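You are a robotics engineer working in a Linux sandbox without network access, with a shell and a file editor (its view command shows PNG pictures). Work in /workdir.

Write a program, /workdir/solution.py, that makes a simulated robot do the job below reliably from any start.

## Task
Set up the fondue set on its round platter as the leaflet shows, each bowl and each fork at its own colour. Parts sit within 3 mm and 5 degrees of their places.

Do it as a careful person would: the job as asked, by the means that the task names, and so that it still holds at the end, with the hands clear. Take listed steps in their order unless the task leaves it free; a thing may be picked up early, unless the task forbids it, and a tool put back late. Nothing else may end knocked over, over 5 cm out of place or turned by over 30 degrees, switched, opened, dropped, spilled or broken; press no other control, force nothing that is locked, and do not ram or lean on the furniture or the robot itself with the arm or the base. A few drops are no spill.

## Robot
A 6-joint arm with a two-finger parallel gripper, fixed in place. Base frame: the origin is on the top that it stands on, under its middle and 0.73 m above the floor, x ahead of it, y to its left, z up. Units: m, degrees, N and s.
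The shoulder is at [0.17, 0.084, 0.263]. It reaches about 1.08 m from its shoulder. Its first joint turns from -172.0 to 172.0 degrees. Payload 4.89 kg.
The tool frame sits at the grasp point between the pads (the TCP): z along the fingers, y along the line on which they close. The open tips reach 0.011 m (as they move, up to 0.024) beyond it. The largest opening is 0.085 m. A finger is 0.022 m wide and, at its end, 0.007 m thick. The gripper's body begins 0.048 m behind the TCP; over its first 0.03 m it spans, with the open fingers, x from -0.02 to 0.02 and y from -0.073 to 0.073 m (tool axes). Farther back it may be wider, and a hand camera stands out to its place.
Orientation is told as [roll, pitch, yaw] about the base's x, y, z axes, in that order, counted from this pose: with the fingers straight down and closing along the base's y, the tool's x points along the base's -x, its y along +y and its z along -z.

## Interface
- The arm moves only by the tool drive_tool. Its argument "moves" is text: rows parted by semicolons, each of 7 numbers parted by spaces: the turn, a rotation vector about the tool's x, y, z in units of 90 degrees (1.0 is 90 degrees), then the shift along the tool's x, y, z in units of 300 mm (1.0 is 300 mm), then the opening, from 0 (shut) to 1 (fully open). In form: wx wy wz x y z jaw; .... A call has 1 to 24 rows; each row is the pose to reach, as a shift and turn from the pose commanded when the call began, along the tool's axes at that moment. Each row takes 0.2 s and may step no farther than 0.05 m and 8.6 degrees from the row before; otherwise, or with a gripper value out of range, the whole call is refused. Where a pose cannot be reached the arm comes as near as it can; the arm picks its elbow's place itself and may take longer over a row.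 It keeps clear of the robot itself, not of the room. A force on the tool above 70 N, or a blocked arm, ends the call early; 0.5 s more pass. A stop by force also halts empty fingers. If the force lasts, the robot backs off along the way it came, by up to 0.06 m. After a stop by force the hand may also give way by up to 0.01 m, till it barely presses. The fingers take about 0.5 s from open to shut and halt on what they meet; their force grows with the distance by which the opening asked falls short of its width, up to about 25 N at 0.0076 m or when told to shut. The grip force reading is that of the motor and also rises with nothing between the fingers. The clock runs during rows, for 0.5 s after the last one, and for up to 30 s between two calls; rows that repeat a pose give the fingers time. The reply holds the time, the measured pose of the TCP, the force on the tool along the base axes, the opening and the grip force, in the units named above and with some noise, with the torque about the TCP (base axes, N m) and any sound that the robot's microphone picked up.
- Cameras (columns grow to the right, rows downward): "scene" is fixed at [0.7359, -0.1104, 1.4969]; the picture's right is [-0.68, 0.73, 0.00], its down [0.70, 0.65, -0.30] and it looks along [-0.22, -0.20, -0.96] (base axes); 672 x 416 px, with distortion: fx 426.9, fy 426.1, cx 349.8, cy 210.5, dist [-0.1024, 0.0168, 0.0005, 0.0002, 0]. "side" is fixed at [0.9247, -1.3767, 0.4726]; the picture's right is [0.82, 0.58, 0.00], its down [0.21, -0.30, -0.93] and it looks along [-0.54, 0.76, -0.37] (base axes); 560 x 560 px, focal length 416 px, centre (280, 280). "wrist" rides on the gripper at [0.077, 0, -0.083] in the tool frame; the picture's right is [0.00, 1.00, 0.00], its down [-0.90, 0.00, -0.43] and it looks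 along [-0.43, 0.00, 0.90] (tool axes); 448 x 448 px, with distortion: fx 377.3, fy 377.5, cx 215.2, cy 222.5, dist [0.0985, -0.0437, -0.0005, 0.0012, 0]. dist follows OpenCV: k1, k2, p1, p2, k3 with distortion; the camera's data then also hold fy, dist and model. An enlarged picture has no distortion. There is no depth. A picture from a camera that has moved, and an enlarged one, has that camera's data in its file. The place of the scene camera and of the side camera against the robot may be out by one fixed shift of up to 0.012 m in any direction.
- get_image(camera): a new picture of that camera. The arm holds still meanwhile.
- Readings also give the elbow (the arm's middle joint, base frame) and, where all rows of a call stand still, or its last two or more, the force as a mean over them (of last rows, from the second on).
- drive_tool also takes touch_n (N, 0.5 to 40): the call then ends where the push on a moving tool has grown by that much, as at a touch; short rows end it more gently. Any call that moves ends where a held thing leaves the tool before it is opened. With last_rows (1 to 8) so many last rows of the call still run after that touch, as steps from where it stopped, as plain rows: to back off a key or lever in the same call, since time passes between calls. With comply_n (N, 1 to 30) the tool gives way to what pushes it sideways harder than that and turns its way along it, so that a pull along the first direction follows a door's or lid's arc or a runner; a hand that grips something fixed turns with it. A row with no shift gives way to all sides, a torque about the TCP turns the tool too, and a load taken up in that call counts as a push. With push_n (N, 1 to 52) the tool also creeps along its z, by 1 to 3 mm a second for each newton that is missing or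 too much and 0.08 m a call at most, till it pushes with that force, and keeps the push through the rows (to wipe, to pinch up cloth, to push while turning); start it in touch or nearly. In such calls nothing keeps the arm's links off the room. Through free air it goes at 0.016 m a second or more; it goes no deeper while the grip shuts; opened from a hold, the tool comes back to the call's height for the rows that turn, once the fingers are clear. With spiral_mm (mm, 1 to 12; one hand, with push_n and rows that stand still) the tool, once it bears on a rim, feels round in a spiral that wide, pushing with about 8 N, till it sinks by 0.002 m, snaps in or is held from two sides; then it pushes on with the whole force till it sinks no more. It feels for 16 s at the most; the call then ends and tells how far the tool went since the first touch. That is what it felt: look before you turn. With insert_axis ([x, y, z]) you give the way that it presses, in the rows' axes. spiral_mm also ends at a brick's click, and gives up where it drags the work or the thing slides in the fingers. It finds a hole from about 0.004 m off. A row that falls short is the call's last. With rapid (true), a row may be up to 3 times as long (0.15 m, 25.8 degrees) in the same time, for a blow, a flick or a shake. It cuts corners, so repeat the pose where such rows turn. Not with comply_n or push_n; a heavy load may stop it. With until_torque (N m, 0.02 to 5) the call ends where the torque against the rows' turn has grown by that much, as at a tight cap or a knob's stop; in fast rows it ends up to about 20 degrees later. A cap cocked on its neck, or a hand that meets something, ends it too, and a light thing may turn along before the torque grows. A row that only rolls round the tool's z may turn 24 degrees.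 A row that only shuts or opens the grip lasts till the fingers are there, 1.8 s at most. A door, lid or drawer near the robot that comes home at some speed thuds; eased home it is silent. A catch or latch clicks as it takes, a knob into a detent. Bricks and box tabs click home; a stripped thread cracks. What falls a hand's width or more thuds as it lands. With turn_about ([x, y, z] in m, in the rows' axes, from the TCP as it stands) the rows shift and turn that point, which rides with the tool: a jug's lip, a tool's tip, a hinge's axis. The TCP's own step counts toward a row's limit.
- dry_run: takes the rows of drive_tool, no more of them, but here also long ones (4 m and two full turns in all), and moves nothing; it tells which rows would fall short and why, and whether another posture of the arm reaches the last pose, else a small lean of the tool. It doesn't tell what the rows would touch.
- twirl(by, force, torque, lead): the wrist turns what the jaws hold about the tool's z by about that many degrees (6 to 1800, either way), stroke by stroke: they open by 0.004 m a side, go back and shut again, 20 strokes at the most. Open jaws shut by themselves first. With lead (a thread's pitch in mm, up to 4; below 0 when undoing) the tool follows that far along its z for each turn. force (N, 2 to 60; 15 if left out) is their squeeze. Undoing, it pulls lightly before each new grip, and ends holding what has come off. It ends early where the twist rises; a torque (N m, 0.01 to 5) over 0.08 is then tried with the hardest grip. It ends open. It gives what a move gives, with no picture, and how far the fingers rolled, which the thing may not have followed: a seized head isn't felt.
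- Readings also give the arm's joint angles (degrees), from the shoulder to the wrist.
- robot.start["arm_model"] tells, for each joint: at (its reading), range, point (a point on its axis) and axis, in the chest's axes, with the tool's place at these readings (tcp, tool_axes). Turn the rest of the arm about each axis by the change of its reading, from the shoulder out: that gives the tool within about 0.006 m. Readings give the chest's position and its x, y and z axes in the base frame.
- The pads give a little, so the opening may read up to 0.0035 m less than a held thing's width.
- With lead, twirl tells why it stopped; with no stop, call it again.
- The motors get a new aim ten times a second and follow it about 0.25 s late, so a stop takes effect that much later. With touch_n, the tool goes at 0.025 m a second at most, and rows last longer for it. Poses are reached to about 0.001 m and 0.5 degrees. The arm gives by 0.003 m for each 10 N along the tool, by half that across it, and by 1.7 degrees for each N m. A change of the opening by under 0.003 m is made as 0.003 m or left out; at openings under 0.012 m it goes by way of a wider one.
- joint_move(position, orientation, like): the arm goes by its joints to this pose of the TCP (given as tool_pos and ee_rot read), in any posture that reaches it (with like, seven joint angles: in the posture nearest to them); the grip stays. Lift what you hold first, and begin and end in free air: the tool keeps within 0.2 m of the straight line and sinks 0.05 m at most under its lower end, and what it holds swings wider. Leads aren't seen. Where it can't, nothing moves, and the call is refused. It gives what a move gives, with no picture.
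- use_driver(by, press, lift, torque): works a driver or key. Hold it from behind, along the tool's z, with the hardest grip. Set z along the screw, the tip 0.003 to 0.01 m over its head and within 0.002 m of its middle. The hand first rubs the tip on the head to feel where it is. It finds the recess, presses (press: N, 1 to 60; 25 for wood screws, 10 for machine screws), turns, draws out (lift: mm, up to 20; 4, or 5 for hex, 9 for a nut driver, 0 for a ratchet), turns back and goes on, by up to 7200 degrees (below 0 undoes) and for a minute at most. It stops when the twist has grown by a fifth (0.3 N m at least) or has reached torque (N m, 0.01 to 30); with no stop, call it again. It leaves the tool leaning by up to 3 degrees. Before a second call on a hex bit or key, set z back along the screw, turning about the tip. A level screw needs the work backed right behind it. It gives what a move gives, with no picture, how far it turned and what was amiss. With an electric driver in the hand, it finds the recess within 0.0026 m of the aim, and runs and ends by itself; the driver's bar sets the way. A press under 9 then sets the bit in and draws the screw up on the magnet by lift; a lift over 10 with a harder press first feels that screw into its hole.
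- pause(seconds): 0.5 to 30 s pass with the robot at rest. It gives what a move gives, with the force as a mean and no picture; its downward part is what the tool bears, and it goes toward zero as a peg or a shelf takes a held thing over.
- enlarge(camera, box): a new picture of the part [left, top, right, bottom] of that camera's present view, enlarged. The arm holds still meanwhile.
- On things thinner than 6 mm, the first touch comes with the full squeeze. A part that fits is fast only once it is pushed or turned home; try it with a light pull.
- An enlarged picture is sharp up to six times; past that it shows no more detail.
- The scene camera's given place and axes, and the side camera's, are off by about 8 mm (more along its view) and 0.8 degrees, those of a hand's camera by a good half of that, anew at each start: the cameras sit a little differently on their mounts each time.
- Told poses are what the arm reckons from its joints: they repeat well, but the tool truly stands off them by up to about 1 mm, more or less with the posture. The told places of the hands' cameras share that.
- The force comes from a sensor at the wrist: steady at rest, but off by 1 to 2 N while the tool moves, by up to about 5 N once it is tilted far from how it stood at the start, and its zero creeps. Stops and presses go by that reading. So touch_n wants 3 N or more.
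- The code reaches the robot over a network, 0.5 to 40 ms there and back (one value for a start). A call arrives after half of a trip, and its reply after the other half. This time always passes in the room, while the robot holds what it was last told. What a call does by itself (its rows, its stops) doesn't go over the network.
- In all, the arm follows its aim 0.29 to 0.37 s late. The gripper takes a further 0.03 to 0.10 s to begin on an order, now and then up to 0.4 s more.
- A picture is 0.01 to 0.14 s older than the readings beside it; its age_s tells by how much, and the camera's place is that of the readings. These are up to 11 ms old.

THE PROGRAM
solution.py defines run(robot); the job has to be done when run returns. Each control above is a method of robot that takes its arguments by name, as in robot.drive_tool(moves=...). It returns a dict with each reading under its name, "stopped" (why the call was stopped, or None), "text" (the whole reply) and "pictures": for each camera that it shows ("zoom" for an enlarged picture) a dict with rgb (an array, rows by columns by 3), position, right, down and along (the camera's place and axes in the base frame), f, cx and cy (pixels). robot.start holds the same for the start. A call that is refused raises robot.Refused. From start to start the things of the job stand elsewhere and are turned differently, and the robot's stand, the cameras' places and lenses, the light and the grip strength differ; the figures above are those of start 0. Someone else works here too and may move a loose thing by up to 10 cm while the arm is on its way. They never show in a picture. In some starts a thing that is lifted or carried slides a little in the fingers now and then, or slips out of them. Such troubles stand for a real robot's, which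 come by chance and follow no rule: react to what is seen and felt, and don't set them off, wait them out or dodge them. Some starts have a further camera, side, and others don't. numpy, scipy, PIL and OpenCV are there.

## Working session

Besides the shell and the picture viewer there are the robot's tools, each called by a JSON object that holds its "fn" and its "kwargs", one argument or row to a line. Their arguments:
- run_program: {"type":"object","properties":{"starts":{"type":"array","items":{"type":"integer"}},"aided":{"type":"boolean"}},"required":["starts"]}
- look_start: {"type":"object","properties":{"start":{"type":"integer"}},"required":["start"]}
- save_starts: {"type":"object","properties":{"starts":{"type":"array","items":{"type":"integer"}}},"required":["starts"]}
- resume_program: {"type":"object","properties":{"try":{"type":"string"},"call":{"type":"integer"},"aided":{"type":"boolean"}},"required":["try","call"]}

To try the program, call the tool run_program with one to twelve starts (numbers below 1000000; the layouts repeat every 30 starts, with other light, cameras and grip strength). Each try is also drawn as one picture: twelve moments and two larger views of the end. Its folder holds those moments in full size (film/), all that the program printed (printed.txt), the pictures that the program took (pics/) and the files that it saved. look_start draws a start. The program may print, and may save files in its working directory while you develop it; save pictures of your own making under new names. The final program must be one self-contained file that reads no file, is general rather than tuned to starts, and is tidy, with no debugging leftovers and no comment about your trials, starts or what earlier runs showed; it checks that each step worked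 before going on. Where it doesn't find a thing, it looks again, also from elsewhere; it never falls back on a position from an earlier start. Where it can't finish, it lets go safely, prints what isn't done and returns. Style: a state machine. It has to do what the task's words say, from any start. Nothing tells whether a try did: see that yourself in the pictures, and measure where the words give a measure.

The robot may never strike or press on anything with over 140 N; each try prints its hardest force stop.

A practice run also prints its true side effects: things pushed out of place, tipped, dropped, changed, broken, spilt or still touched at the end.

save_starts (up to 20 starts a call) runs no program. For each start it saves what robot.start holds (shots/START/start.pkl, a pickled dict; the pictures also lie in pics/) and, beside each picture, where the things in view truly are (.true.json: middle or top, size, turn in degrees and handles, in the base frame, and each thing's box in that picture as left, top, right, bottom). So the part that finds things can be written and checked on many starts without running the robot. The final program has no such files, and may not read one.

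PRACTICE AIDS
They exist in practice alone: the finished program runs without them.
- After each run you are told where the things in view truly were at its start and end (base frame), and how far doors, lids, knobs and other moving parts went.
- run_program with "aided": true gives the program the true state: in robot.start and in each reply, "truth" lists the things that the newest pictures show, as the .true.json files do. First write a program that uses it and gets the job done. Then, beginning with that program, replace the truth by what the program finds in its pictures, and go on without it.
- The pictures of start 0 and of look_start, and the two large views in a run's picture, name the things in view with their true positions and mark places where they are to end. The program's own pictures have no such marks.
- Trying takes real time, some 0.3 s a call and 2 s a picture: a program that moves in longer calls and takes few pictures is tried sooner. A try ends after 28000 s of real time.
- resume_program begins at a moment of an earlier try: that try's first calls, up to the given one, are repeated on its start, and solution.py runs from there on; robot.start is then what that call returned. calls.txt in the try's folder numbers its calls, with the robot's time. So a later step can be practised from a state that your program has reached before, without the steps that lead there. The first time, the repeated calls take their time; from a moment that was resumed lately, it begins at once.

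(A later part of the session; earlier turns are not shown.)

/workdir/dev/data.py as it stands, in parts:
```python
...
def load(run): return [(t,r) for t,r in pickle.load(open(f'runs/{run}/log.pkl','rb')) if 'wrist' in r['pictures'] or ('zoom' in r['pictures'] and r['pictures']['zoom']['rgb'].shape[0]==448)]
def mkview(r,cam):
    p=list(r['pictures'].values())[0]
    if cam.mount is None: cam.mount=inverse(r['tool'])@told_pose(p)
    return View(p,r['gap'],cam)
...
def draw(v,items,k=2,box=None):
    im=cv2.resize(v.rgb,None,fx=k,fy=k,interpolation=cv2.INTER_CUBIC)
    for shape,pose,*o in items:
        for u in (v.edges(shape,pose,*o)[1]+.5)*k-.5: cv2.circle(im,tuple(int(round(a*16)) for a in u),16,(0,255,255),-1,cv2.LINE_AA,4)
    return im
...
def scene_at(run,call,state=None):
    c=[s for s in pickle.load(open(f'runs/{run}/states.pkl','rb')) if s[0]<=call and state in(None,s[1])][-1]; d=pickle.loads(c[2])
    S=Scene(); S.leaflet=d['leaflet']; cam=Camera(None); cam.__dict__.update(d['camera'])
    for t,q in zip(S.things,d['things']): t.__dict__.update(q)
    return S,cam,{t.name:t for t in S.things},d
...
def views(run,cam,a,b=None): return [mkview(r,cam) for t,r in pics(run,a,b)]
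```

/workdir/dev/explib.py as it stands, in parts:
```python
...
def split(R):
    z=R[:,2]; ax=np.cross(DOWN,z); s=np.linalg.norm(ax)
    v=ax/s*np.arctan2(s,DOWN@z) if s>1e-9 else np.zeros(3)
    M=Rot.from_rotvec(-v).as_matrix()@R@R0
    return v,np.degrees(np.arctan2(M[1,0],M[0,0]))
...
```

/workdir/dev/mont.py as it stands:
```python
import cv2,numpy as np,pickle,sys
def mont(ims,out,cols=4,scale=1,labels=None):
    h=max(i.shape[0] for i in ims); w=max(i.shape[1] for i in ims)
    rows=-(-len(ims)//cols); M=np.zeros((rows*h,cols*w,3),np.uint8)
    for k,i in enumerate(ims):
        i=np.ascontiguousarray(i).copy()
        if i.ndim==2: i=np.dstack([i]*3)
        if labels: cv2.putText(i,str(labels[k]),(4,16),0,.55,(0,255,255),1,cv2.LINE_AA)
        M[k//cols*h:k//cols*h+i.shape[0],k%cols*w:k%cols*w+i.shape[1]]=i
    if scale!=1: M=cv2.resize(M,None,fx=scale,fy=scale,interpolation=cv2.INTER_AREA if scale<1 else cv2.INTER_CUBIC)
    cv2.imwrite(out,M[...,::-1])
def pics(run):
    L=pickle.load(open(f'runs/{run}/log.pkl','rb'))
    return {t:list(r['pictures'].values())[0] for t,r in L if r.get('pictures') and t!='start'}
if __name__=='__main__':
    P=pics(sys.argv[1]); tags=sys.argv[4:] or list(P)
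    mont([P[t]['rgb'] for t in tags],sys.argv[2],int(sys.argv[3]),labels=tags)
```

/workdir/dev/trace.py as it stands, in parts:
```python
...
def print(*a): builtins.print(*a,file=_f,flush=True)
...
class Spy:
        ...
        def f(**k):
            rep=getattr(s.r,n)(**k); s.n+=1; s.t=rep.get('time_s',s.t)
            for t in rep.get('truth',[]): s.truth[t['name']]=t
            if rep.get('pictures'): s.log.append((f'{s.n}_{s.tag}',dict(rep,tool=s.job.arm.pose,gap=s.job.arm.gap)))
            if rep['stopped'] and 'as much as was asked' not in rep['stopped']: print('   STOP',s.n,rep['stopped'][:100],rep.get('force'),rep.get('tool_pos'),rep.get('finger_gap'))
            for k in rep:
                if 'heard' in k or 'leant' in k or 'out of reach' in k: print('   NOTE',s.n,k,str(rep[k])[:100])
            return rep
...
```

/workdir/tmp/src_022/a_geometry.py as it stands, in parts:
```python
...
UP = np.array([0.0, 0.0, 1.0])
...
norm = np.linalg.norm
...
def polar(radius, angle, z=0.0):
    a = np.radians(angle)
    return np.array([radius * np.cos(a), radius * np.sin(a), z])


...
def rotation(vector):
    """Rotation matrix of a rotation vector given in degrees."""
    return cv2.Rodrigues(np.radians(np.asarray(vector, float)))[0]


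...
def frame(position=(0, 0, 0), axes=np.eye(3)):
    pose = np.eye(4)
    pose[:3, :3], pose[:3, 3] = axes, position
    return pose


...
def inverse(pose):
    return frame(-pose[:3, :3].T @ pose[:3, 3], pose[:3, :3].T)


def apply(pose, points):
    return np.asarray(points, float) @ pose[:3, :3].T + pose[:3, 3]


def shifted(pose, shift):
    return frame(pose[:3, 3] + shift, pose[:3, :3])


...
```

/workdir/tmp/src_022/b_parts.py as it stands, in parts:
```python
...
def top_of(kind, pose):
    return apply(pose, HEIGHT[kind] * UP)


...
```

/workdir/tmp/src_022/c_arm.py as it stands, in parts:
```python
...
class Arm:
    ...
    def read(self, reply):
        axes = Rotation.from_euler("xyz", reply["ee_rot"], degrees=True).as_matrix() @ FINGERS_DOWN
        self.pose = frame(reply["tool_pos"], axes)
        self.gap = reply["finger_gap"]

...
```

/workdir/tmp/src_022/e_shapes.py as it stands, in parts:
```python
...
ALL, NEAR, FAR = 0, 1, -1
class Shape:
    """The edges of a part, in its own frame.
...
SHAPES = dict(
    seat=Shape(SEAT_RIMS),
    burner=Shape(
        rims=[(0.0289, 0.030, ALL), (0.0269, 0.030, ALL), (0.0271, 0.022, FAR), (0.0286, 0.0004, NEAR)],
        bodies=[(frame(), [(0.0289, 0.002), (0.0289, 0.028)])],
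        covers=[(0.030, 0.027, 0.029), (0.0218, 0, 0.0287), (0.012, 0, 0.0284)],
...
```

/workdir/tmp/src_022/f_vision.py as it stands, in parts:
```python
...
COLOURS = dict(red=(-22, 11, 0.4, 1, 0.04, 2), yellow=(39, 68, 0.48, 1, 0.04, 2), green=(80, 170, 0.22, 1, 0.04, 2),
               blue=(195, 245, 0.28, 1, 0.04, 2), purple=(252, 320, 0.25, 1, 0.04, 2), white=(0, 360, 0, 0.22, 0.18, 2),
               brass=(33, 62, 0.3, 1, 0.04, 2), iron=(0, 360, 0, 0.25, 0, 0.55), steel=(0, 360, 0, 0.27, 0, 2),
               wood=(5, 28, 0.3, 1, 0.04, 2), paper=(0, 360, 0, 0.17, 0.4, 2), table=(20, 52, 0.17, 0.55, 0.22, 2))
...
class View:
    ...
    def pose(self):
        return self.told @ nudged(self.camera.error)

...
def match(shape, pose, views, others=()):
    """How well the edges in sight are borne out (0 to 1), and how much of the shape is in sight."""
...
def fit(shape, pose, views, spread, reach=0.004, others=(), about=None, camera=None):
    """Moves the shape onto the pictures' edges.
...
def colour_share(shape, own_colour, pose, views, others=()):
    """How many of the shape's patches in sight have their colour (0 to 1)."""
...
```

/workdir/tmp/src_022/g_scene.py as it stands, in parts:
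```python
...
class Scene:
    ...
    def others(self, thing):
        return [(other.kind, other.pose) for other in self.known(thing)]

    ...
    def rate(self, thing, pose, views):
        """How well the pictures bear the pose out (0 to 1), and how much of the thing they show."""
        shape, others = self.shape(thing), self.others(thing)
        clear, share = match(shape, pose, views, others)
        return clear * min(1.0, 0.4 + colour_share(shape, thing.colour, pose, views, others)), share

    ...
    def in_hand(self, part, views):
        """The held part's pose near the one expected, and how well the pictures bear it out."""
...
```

View /workdir/tmp/a.png

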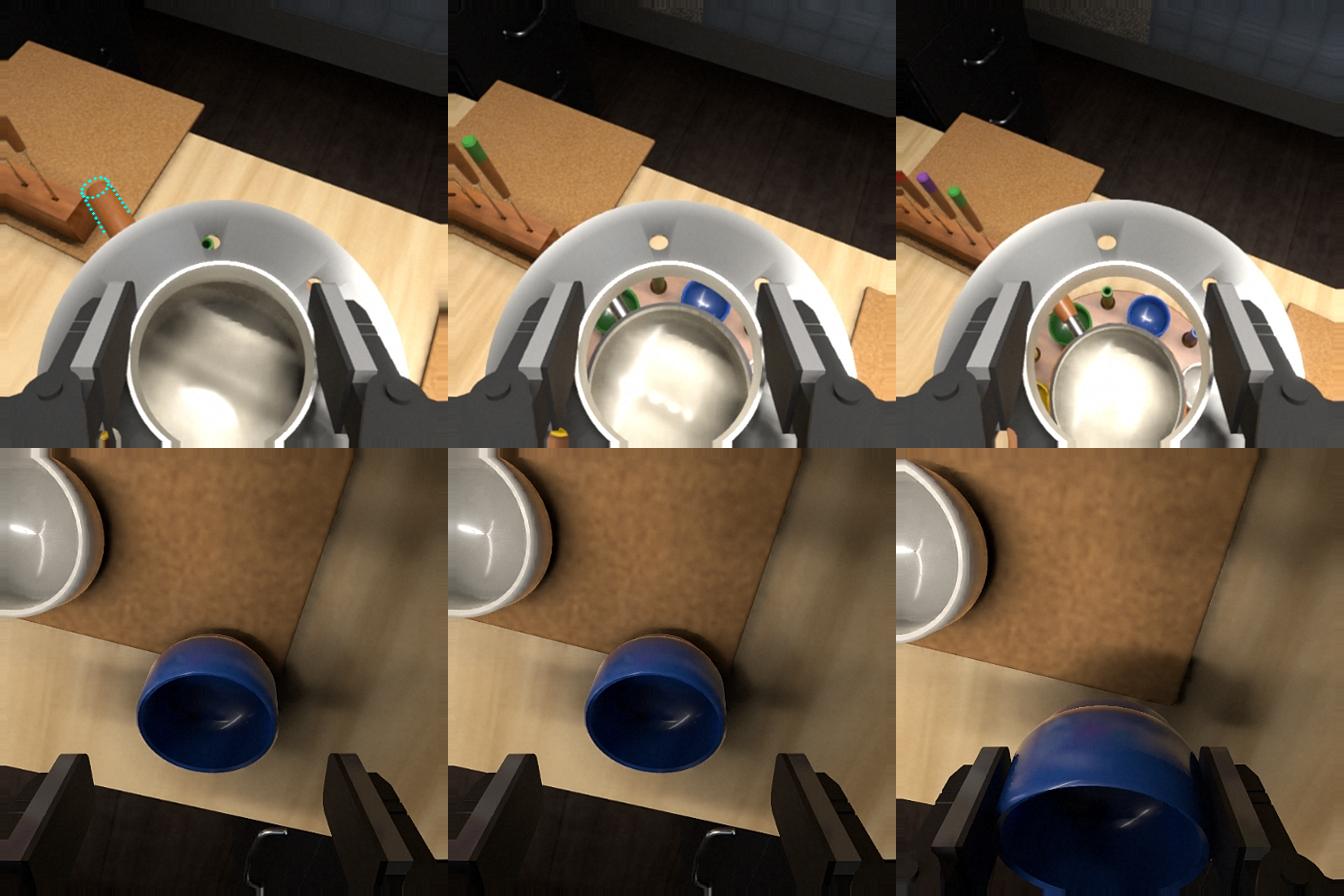

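```bash
cd /workdir && cat > tmp/v1.py <<'E'
exec(open('dev/data.py').read())
run='022_start70'
tiles=[]
for call,pic in ((70,70),(74,73),(76,76),(79,79)):
    S,cam,N,d=scene_at(run,call); b=N['blue bowl']; v=views(run,cam,pic)[0]
    print(b.pose[:3,3]*1000,b.pose[:3,2],v.pose[:3,3],S.rate(b,b.pose,[v]))
    tiles.append(draw(v,[(SHAPES['bowl'],b.pose)],k=2)[300:,150:700])
    if call<75:
      for ax in range(0,360,45):
        g=frame(b.middle,rotation(polar(18,ax)))@frame(-.018*UP)
        p=g
        for reach in (.005,.0025): p=fit(SHAPES['bowl'],p,[v],[0.004,0.004,.004,8,8,3],reach,S.others(b),frame(top_of('bowl',p)))
        print('  ',ax,p[:3,3]*1000,p[:3,2],np.round(match(SHAPES['bowl'],p,[v]),2))
cv2.imwrite('tmp/a.png',cv2.cvtColor(np.hstack(tiles[:3]),cv2.COLOR_RGB2BGR))
E
python3 tmp/v1.py
```

```text
[502.53 -23.48   4.76] [-0.29 -0.11  0.95] [ 0.43 -0.04  0.18] (np.float64(0.6047234730704908), np.float64(1.0))
   0 [500.77 -22.45   4.77] [-0.23 -0.15  0.96] [0.65 1.  ]
   45 [490.35 -26.66   6.69] [ 0.31 -0.    0.95] [0.8 1. ]
   90 [490.43 -26.72   6.53] [0.31 0.   0.95] [0.79 1.  ]
   135 [490.35 -26.81   6.68] [0.31 0.01 0.95] [0.8 1. ]
   180 [501.55 -27.5    5.93] [-0.28  0.04  0.96] [0.6 1. ]
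   225 [502.24 -28.1    6.48] [-0.31  0.06  0.95] [0.6 1. ]
   270 [501.6  -26.87   6.2 ] [-0.29  0.01  0.96] [0.6 1. ]
   315 [501.45 -22.57   4.84] [-0.25 -0.14  0.96] [0.64 1.  ]
[503.08 -24.29   7.16] [-0.37 -0.15  0.92] [ 0.43 -0.04  0.12] (np.float64(0.577771040532631), np.float64(0.7441860465116279))
   0 [505.66 -19.69   5.56] [-0.41 -0.26  0.87] [0.58 0.76]
   45 [490.29 -26.02   7.46] [ 0.32 -0.03  0.95] [0.69 0.79]
   90 [490.61 -26.54   6.8 ] [ 0.32 -0.02  0.95] [0.68 0.82]
   135 [490.87 -26.47   6.64] [ 0.31 -0.02  0.95] [0.7  0.81]
   180 [504.06 -26.7    7.41] [-0.41 -0.03  0.91] [0.53 0.73]
   225 [506.84 -28.24   8.43] [-0.49  0.03  0.87] [0.5  0.72]
   270 [503.76 -26.33   8.05] [-0.41 -0.06  0.91] [0.55 0.71]
   315 [504.6  -21.16   6.18] [-0.4  -0.23  0.89] [0.51 0.75]
[504.54 -22.47  54.14] [-0.39 -0.16  0.91] [ 0.43 -0.04  0.16] (np.float64(0.5446983937236346), np.float64(0.49411764705882355))
[ 471.2  -368.09   80.4 ] [ 0.01 -0.    1.  ] [ 0.45 -0.37  0.21] (np.float64(0.512318842278689), np.float64(0.5180722891566265))
```

View /workdir/tmp/a.png

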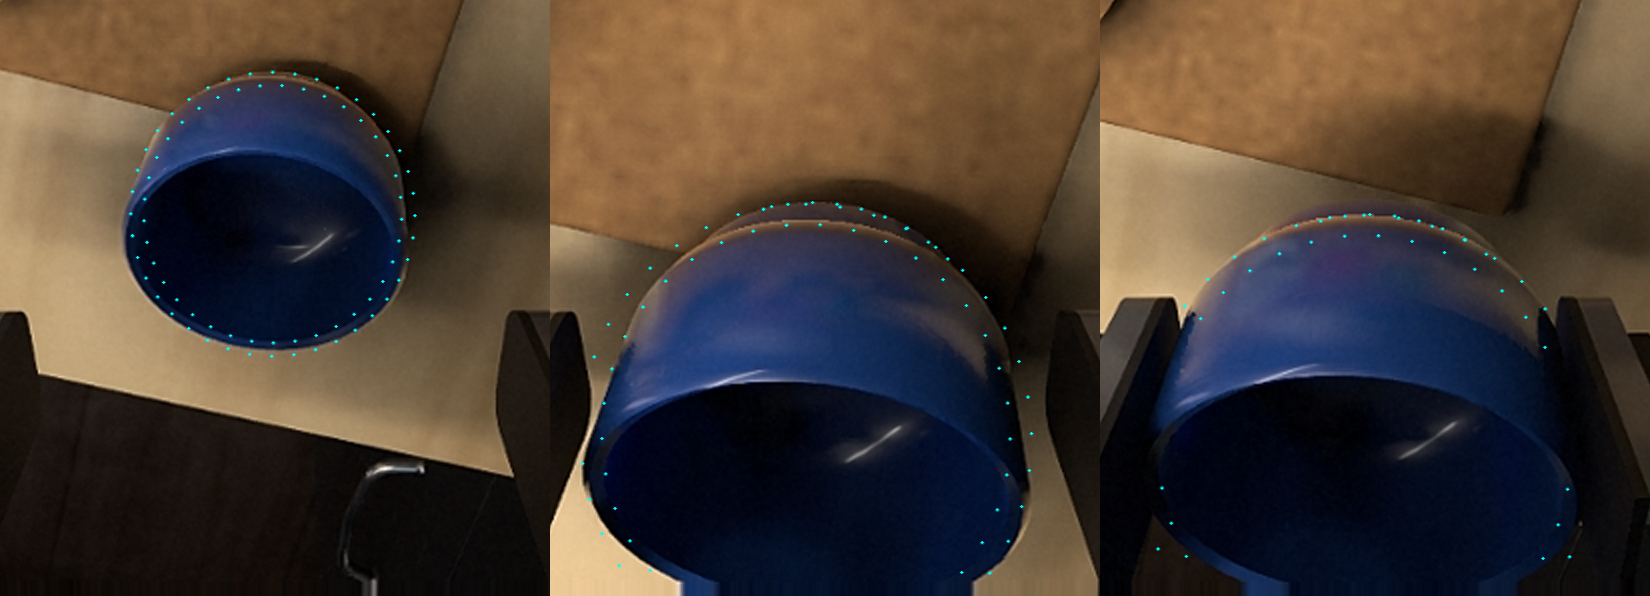

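```bash
cd /workdir && cat > tmp/forkset.py <<'E'
exec(open('dev/data.py').read())
import os
held=[];free=[]
for run in sorted(os.listdir('runs')):
    if run[:3] not in('021','022'): continue
    L=pickle.load(open(f'runs/{run}/log.pkl','rb')); ST=pickle.load(open(f'runs/{run}/states.pkl','rb'))
    byn={int(t.split('_')[0]):(t,r) for t,r in L}
    for i,(n,st,blob) in enumerate(ST):
        d=pickle.loads(blob)
        if not d['part'] or 'fork' not in d['part']: continue
        end=ST[i+1][0] if i+1<len(ST) else 9999
        ns=[k for k in byn if n<k<=end]
        if st=='LIFT':
            # all held pictures until release
            j=next((j for j in range(i,len(ST)) if ST[j][1] in('RELEASE','RECOVER')),len(ST)-1)
            ks=[k for k in sorted(byn) if n<k<=ST[j][0] and 'wrist' in byn[k][1]['pictures'] and k+1 in byn and 'zoom' in byn[k+1][1]['pictures']]
            if ks: held.append((run,n,d['part'],[(k,byn[k][1],byn[k+1][1]) for k in ks[:5]]))
        if st in('CHECK','APPROACH') and ns: free.append((run,n,st,d['part'],byn[ns[0]][1]))
pickle.dump((held,free),open('tmp/forkset.pkl','wb')); print(len(held),sum(len(h[3]) for h in held),len(free))
E
python3 tmp/forkset.py; ls -la tmp/forkset.pkl
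cat > tmp/v1.py <<'E'
exec(open('dev/data.py').read())
held,free=pickle.load(open('tmp/forkset.pkl','rb'))
tiles=[]
for run,n,name,seq in held[::4][:12]:
    S,cam,N,d=scene_at(run,n,'LIFT'); v=mkview(seq[1][1],cam) if len(seq)>1 else mkview(seq[0][1],cam)
    p=v.tool@d['job']['in_hand']
    im=draw(v,[(SHAPES['fork'],p)],k=2)[370:820,385:515]; tiles.append((255*(im/255)**.6).astype(np.uint8))
    q=inverse(v.tool)@p; print(run,name,(apply(q,.222*UP)*1000).round(1),np.degrees(q[:3,2]).round(1))
cv2.imwrite('tmp/a.png',cv2.cvtColor(np.hstack(tiles),cv2.COLOR_RGB2BGR))
E
python3 tmp/v1.py
```

```text
42 169 80
-rw-r--r-- 1 agent agent 252948026 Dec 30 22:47 tmp/forkset.pkl
021_start60 green fork [ 2.4 -1.   0.9] [-32.7  -0.1 -47. ]
022_start62 purple fork [-0.3  0.8  1.7] [ 15.1   0.1 -55.3]
022_start62 red fork [-1.1  1.1  2.1] [ 14.6   0.1 -55.4]
022_start63 yellow fork [-1.8  2.7  2.2] [ 14.8  -0.2 -55.4]
022_start65 white fork [-2.5 -0.4  1.6] [ 15.1   0.1 -55.3]
022_start68 white fork [-1.6 -0.3  2.1] [ 15.    0.1 -55.3]
022_start68 purple fork [-0.2 -0.7  0. ] [  0.2   0.1 -57.3]
022_start69 blue fork [-1.4 -1.5  2.6] [ 14.8   0.3 -55.4]
022_start69 red fork [-2.  -1.7  1.6] [ 14.8  -0.1 -55.3]
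022_start71 green fork [-1.8  1.3  0.3] [  0.1   0.  -57.3]
022_start71 blue fork [-0.   0.4  0.4] [ -0.2  -0.1 -57.3]
```

View /workdir/tmp/a.png

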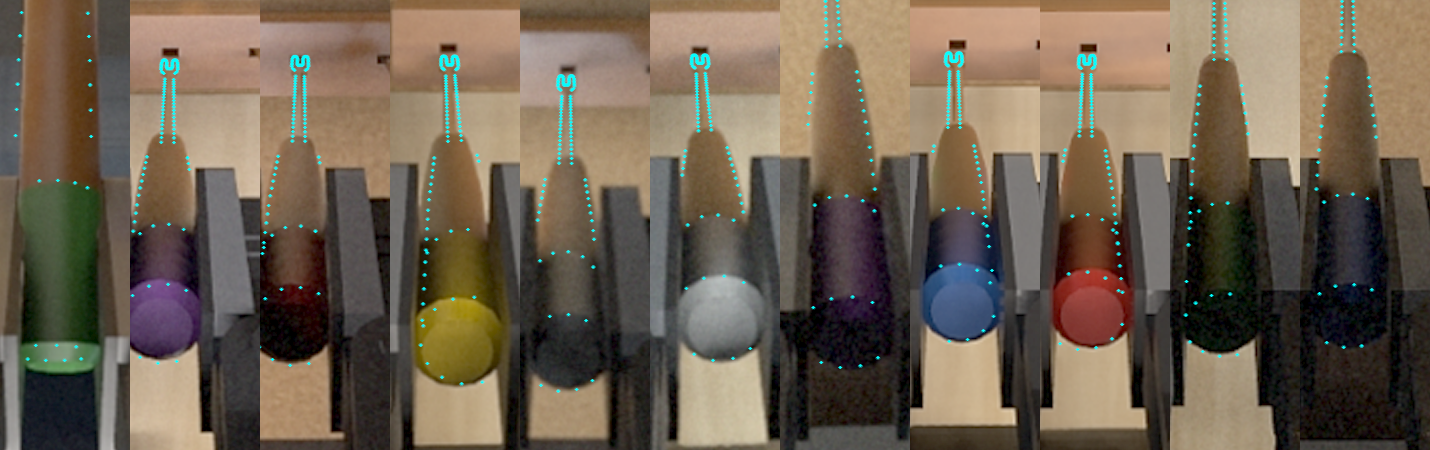

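```bash
cd /workdir && cat > tmp/v1.py <<'E'
exec(open('dev/data.py').read())
held,free=pickle.load(open('tmp/forkset.pkl','rb'))
D=[]
for run,n,name,seq in held:
    if run<'022' or (run=='022_start63' and n>400): continue
    S,cam,N,d=scene_at(run,n,'LIFT'); f=N[name]
    for k,r,z in seq[1:3]:
        v=mkview(r,cam); f.pose=v.tool@d['job']['in_hand']; p,q=S.in_hand(f,[v,mkview(z,cam)]); D.append((v,p))
print(len(D))
for rad in (.003,.0035,.004,.0045):
    print(rad,[(round(h*1000),round(np.mean([match(Shape([(rad,h,NEAR)]),p,[v])[0] for v,p in D]),2)) for h in np.arange(.134,.148,.001)])
for rad,hs,half in ((.006,np.arange(.203,.209,.001),NEAR),(.0061,np.arange(.226,.232,.001),ALL),(.0045,np.arange(.228,.233,.001),ALL)):
    print(rad,[(round(h*1000),round(np.mean([match(Shape([(rad,h,half)]),p,[v])[0] for v,p in D]),2)) for h in hs])
E
python3 tmp/v1.py 2>&1 | sed 's/np.float64//g'
```

```text
74
0.003 [(134, (0.19)), (135, (0.22)), (136, (0.26)), (137, (0.31)), (138, (0.34)), (139, (0.36)), (140, (0.37)), (141, (0.33)), (142, (0.24)), (143, (0.17)), (144, (0.16)), (145, (0.15)), (146, (0.14)), (147, (0.12))]
0.0035 [(134, (0.17)), (135, (0.22)), (136, (0.26)), (137, (0.31)), (138, (0.36)), (139, (0.4)), (140, (0.43)), (141, (0.44)), (142, (0.41)), (143, (0.33)), (144, (0.24)), (145, (0.21)), (146, (0.2)), (147, (0.19))]
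0.004 [(134, (0.14)), (135, (0.19)), (136, (0.24)), (137, (0.29)), (138, (0.35)), (139, (0.41)), (140, (0.45)), (141, (0.47)), (142, (0.47)), (143, (0.45)), (144, (0.38)), (145, (0.3)), (146, (0.26)), (147, (0.24))]
0.0045 [(134, (0.11)), (135, (0.16)), (136, (0.21)), (137, (0.26)), (138, (0.31)), (139, (0.36)), (140, (0.42)), (141, (0.46)), (142, (0.47)), (143, (0.47)), (144, (0.45)), (145, (0.4)), (146, (0.33)), (147, (0.29))]
0.006 [(203, (0.06)), (204, (0.08)), (205, (0.13)), (206, (0.16)), (207, (0.12)), (208, (0.07))]
0.0061 [(226, (0.1)), (227, (0.27)), (228, (0.44)), (229, (0.4)), (230, (0.2)), (231, (0.07)), (232, (0.1))]
0.0045 [(228, (0.11)), (229, (0.23)), (230, (0.4)), (231, (0.4)), (232, (0.24)), (233, (0.14))]
```

```bash
cd /workdir && cat > tmp/v1.py <<'E'
exec(open('dev/data.py').read())
held,free=pickle.load(open('tmp/forkset.pkl','rb'))
CAP=Shape(rims=[(0.0061,0.2284,ALL),(0.0045,0.2304,ALL),(0.0060,0.2057,NEAR),(0.0042,0.142,NEAR)],
   covers=[(0.2283, 0, 0.0056)],patches=[(None, np.outer([0.210, 0.215, 0.221, 0.228], UP)),("handle",np.outer([.18,.19],UP))])
COLOURS['handle']=(10,45,.25,.75,.1,2)
rows=[];t0=time.time()
for run,n,name,seq in held:
    if run<'022' or (run=='022_start63' and n>420): continue
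    S,cam,N,d=scene_at(run,n,'LIFT'); f=N[name]
    for k,r,z in seq[0:1]+seq[2:4]:
        v=mkview(r,cam); p0=v.tool@d['job']['in_hand']; res=[]
        for dz in (0,-.012,-.008,-.004,.004,.008,.012):
            p=fit(CAP,shifted(p0,-dz*p0[:3,2]),[v],[.0015,.001,.002,.5,2,.01],.0025,(),v.tool)
            off=apply(inverse(p0),apply(p,.22*UP))-.22*UP
            res.append((match(CAP,p,[v])[0],colour_share(CAP,f.colour,p,[v]),off[2]*1000,norm(off[:2])*1000))
        res=np.array(res); far=res[abs(res[:,2]-res[0,2])>3]
        b=far[far[:,0].argmax()]
        rows.append((*res[0],*b)); 
        if b[0]>res[0,0]-.12 or abs(res[0,2])>1.5: print(run,k,name,res[0],b)
rows=np.array(rows); print(len(rows),rows.mean(0),rows.std(0),np.percentile(rows[:,0]-rows[:,4],[0,5,25,50]),time.time()-t0)
E
python3 tmp/v1.py 2>&1 | sed 's/np.float64//g'
```

```text
022_start62 335 purple fork [ 0.61  0.79 -0.19  0.54] [ 0.6   0.79 -5.56  1.87]
022_start62 340 purple fork [ 0.62  0.93 -0.21  0.54] [ 0.57  0.93 -5.59  1.88]
022_start62 343 purple fork [ 0.64  0.92 -0.2   0.49] [ 0.63  0.92 -5.19  1.9 ]
022_start62 390 blue fork [ 0.52  0.58 -0.23  0.34] [ 0.49  0.56 -5.36  2.09]
022_start62 395 blue fork [ 0.53  0.79 -0.29  0.46] [ 0.49  0.79 -5.42  2.02]
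022_start62 398 blue fork [ 0.56  0.84 -0.26  0.42] [0.52 0.9  5.16 2.88]
022_start62 440 red fork [ 0.49  0.55 -0.1   0.24] [0.48 0.6  5.24 2.66]
022_start62 445 red fork [ 0.44  0.93 -0.14  0.24] [ 0.4   0.93 -5.32  2.29]
022_start62 448 red fork [ 0.43  0.93 -0.17  0.26] [0.43 0.93 5.32 2.67]
022_start62 465 white fork [ 0.5   0.53 -0.45  0.32] [0.41 0.46 7.84 0.46]
022_start62 475 white fork [ 0.54  0.93 -0.47  0.33] [ 0.47  0.93 -3.6   2.16]
022_start63 357 green fork [0.61 0.79 0.17 1.36] [0.54 0.79 5.3  2.9 ]
022_start63 362 green fork [ 0.58  0.79 -0.09  1.24] [ 0.51  0.79 -5.41  2.59]
022_start63 365 green fork [ 0.56  0.79 -0.16  1.2 ] [ 0.46  0.79 -5.41  2.51]
022_start63 388 yellow fork [0.59 0.93 0.78 1.21] [0.51 0.93 5.99 2.09]
022_start63 391 yellow fork [0.61 0.93 0.85 1.25] [0.55 0.92 5.85 2.15]
022_start63 416 yellow fork [0.24 0.51 0.1  0.27] [0.27 0.51 8.3  0.14]
022_start63 422 yellow fork [ 0.33  0.63 -0.06  0.45] [ 0.23  0.64 11.44  0.47]
022_start63 426 yellow fork [0.3  0.67 0.29 0.51] [  0.24   0.74 -10.19   1.77]
022_start65 421 yellow fork [ 0.45  0.82 -0.58  0.53] [ 0.43  0.84 -4.41  2.39]
022_start65 426 yellow fork [ 0.44  0.73 -0.6   0.38] [ 0.46  0.8  -4.39  2.29]
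022_start65 446 red fork [ 0.47  0.55 -0.06  0.31] [0.49 0.55 5.16 2.61]
022_start65 453 red fork [ 0.42  0.89 -0.21  0.24] [ 0.41  0.91 -5.11  2.38]
022_start65 456 red fork [ 0.41  0.76 -0.18  0.26] [ 0.4   0.7  -5.09  2.39]
022_start65 473 white fork [ 0.51  0.41 -0.08  0.53] [ 0.48  0.41 -4.93  2.36]
022_start65 480 white fork [0.53 0.93 0.05 0.55] [0.52 0.93 5.02 2.73]
022_start65 483 white fork [0.55 0.93 0.08 0.53] [0.52 0.93 5.02 2.76]
022_start65 525 green fork [ 0.48  0.55 -0.12  0.33] [ 0.49  0.55 -4.78  2.46]
022_start65 531 green fork [ 0.44  0.65 -0.14  0.32] [0.44 0.6  5.04 2.7 ]
022_start65 534 green fork [ 0.46  0.43 -0.15  0.34] [0.47 0.44 4.93 2.77]
022_start68 430 white fork [0.62 0.93 0.26 0.32] [0.63 0.93 5.56 2.42]
022_start68 435 white fork [0.55 0.93 0.26 0.33] [0.56 0.93 5.61 2.36]
022_start68 438 white fork [0.54 0.9  0.2  0.33] [0.54 0.9  5.65 2.35]
022_start68 455 green fork [ 0.62  0.79 -0.09  0.18] [ 0.57  0.79 -5.56  2.12]
022_start68 460 green fork [ 0.51  0.93 -0.29  0.25] [ 0.5   0.93 -5.59  2.12]
022_start68 463 green fork [ 0.47  0.79 -0.15  0.17] [ 0.41  0.81 -5.8   2.1 ]
022_start68 517 red fork [0.48 0.69 0.1  0.02] [0.45 0.69 5.49 2.45]
022_start68 522 red fork [0.42 0.93 0.05 0.05] [0.41 0.93 5.49 2.5 ]
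022_start68 525 red fork [ 0.44  0.93 -0.03  0.15] [0.4  0.93 5.58 2.47]
022_start68 542 purple fork [0.43 0.44 0.03 0.61] [ 0.35  0.6  10.39  1.2 ]
022_start68 592 blue fork [0.43 0.58 0.09 0.39] [0.41 0.62 5.5  2.44]
022_start68 599 blue fork [0.49 0.93 0.35 0.74] [0.49 0.93 5.64 2.33]
022_start68 602 blue fork [0.47 0.79 0.38 0.65] [0.48 0.79 5.56 2.35]
022_start68 619 yellow fork [0.46 0.84 0.16 0.29] [0.4  0.74 9.57 1.62]
022_start69 357 blue fork [0.67 0.78 0.25 0.99] [0.66 0.78 5.57 2.61]
022_start69 362 blue fork [0.6  0.8  0.12 0.93] [0.55 0.88 5.59 2.62]
022_start69 365 blue fork [0.58 0.93 0.17 0.96] [ 0.5   0.92 -5.56  2.39]
022_start69 382 yellow fork [ 0.51  0.84 -0.13  0.54] [ 0.47  0.85 -3.39  2.27]
022_start69 407 purple fork [0.63 0.79 0.19 1.02] [0.6  0.8  5.48 2.73]
022_start69 412 purple fork [0.58 0.93 0.21 0.91] [0.55 0.93 5.48 2.74]
022_start69 415 purple fork [0.6  0.93 0.04 0.99] [0.57 0.93 5.5  2.73]
022_start69 442 green fork [ 0.49  0.45 -0.07  0.54] [ 0.41  0.41 -3.2   2.39]
022_start69 459 red fork [0.69 0.73 0.1  1.09] [0.66 0.74 5.33 2.93]
022_start69 464 red fork [0.61 0.63 0.02 1.1 ] [0.5  0.52 5.49 2.82]
022_start71 343 red fork [ 0.66  0.65 -0.02  0.29] [0.64 0.64 5.36 2.68]
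022_start71 348 red fork [ 0.67  0.64 -0.11  0.34] [ 0.63  0.64 -5.54  2.1 ]
022_start71 351 red fork [ 0.66  0.64 -0.04  0.32] [0.61 0.64 5.36 2.67]
022_start71 368 purple fork [0.64 0.79 0.19 0.26] [0.61 0.79 5.5  2.53]
022_start71 373 purple fork [0.62 0.89 0.14 0.2 ] [0.55 0.86 5.62 2.49]
022_start71 376 purple fork [0.62 0.86 0.15 0.22] [0.57 0.83 5.51 2.52]
022_start71 403 green fork [ 0.53  0.41 -0.46  0.38] [ 0.53  0.36 -3.57  2.2 ]
022_start71 420 yellow fork [ 0.69  0.93 -0.19  0.42] [0.67 0.93 5.27 2.85]
022_start71 425 yellow fork [ 0.58  0.93 -0.33  0.42] [ 0.55  0.93 -5.72  1.97]
022_start71 428 yellow fork [ 0.57  0.93 -0.24  0.42] [ 0.52  0.93 -5.77  1.99]
022_start71 453 yellow fork [ 0.46  0.58 -0.62  0.5 ] [0.38 0.58 6.21 1.24]
022_start71 478 white fork [0.53 0.41 0.05 0.2 ] [0.52 0.44 5.62 2.57]
022_start71 485 white fork [0.56 0.93 0.08 0.25] [0.53 0.93 5.58 2.6 ]
022_start71 488 white fork [0.54 0.93 0.   0.3 ] [0.51 0.93 5.59 2.55]
114 [ 0.51  0.74 -0.07  0.47  0.41  0.72  2.16  1.62] [0.08 0.17 0.28 0.29 0.14 0.18 7.12 0.97] [-0.03 -0.01  0.02  0.07] 6.446189880371094
```

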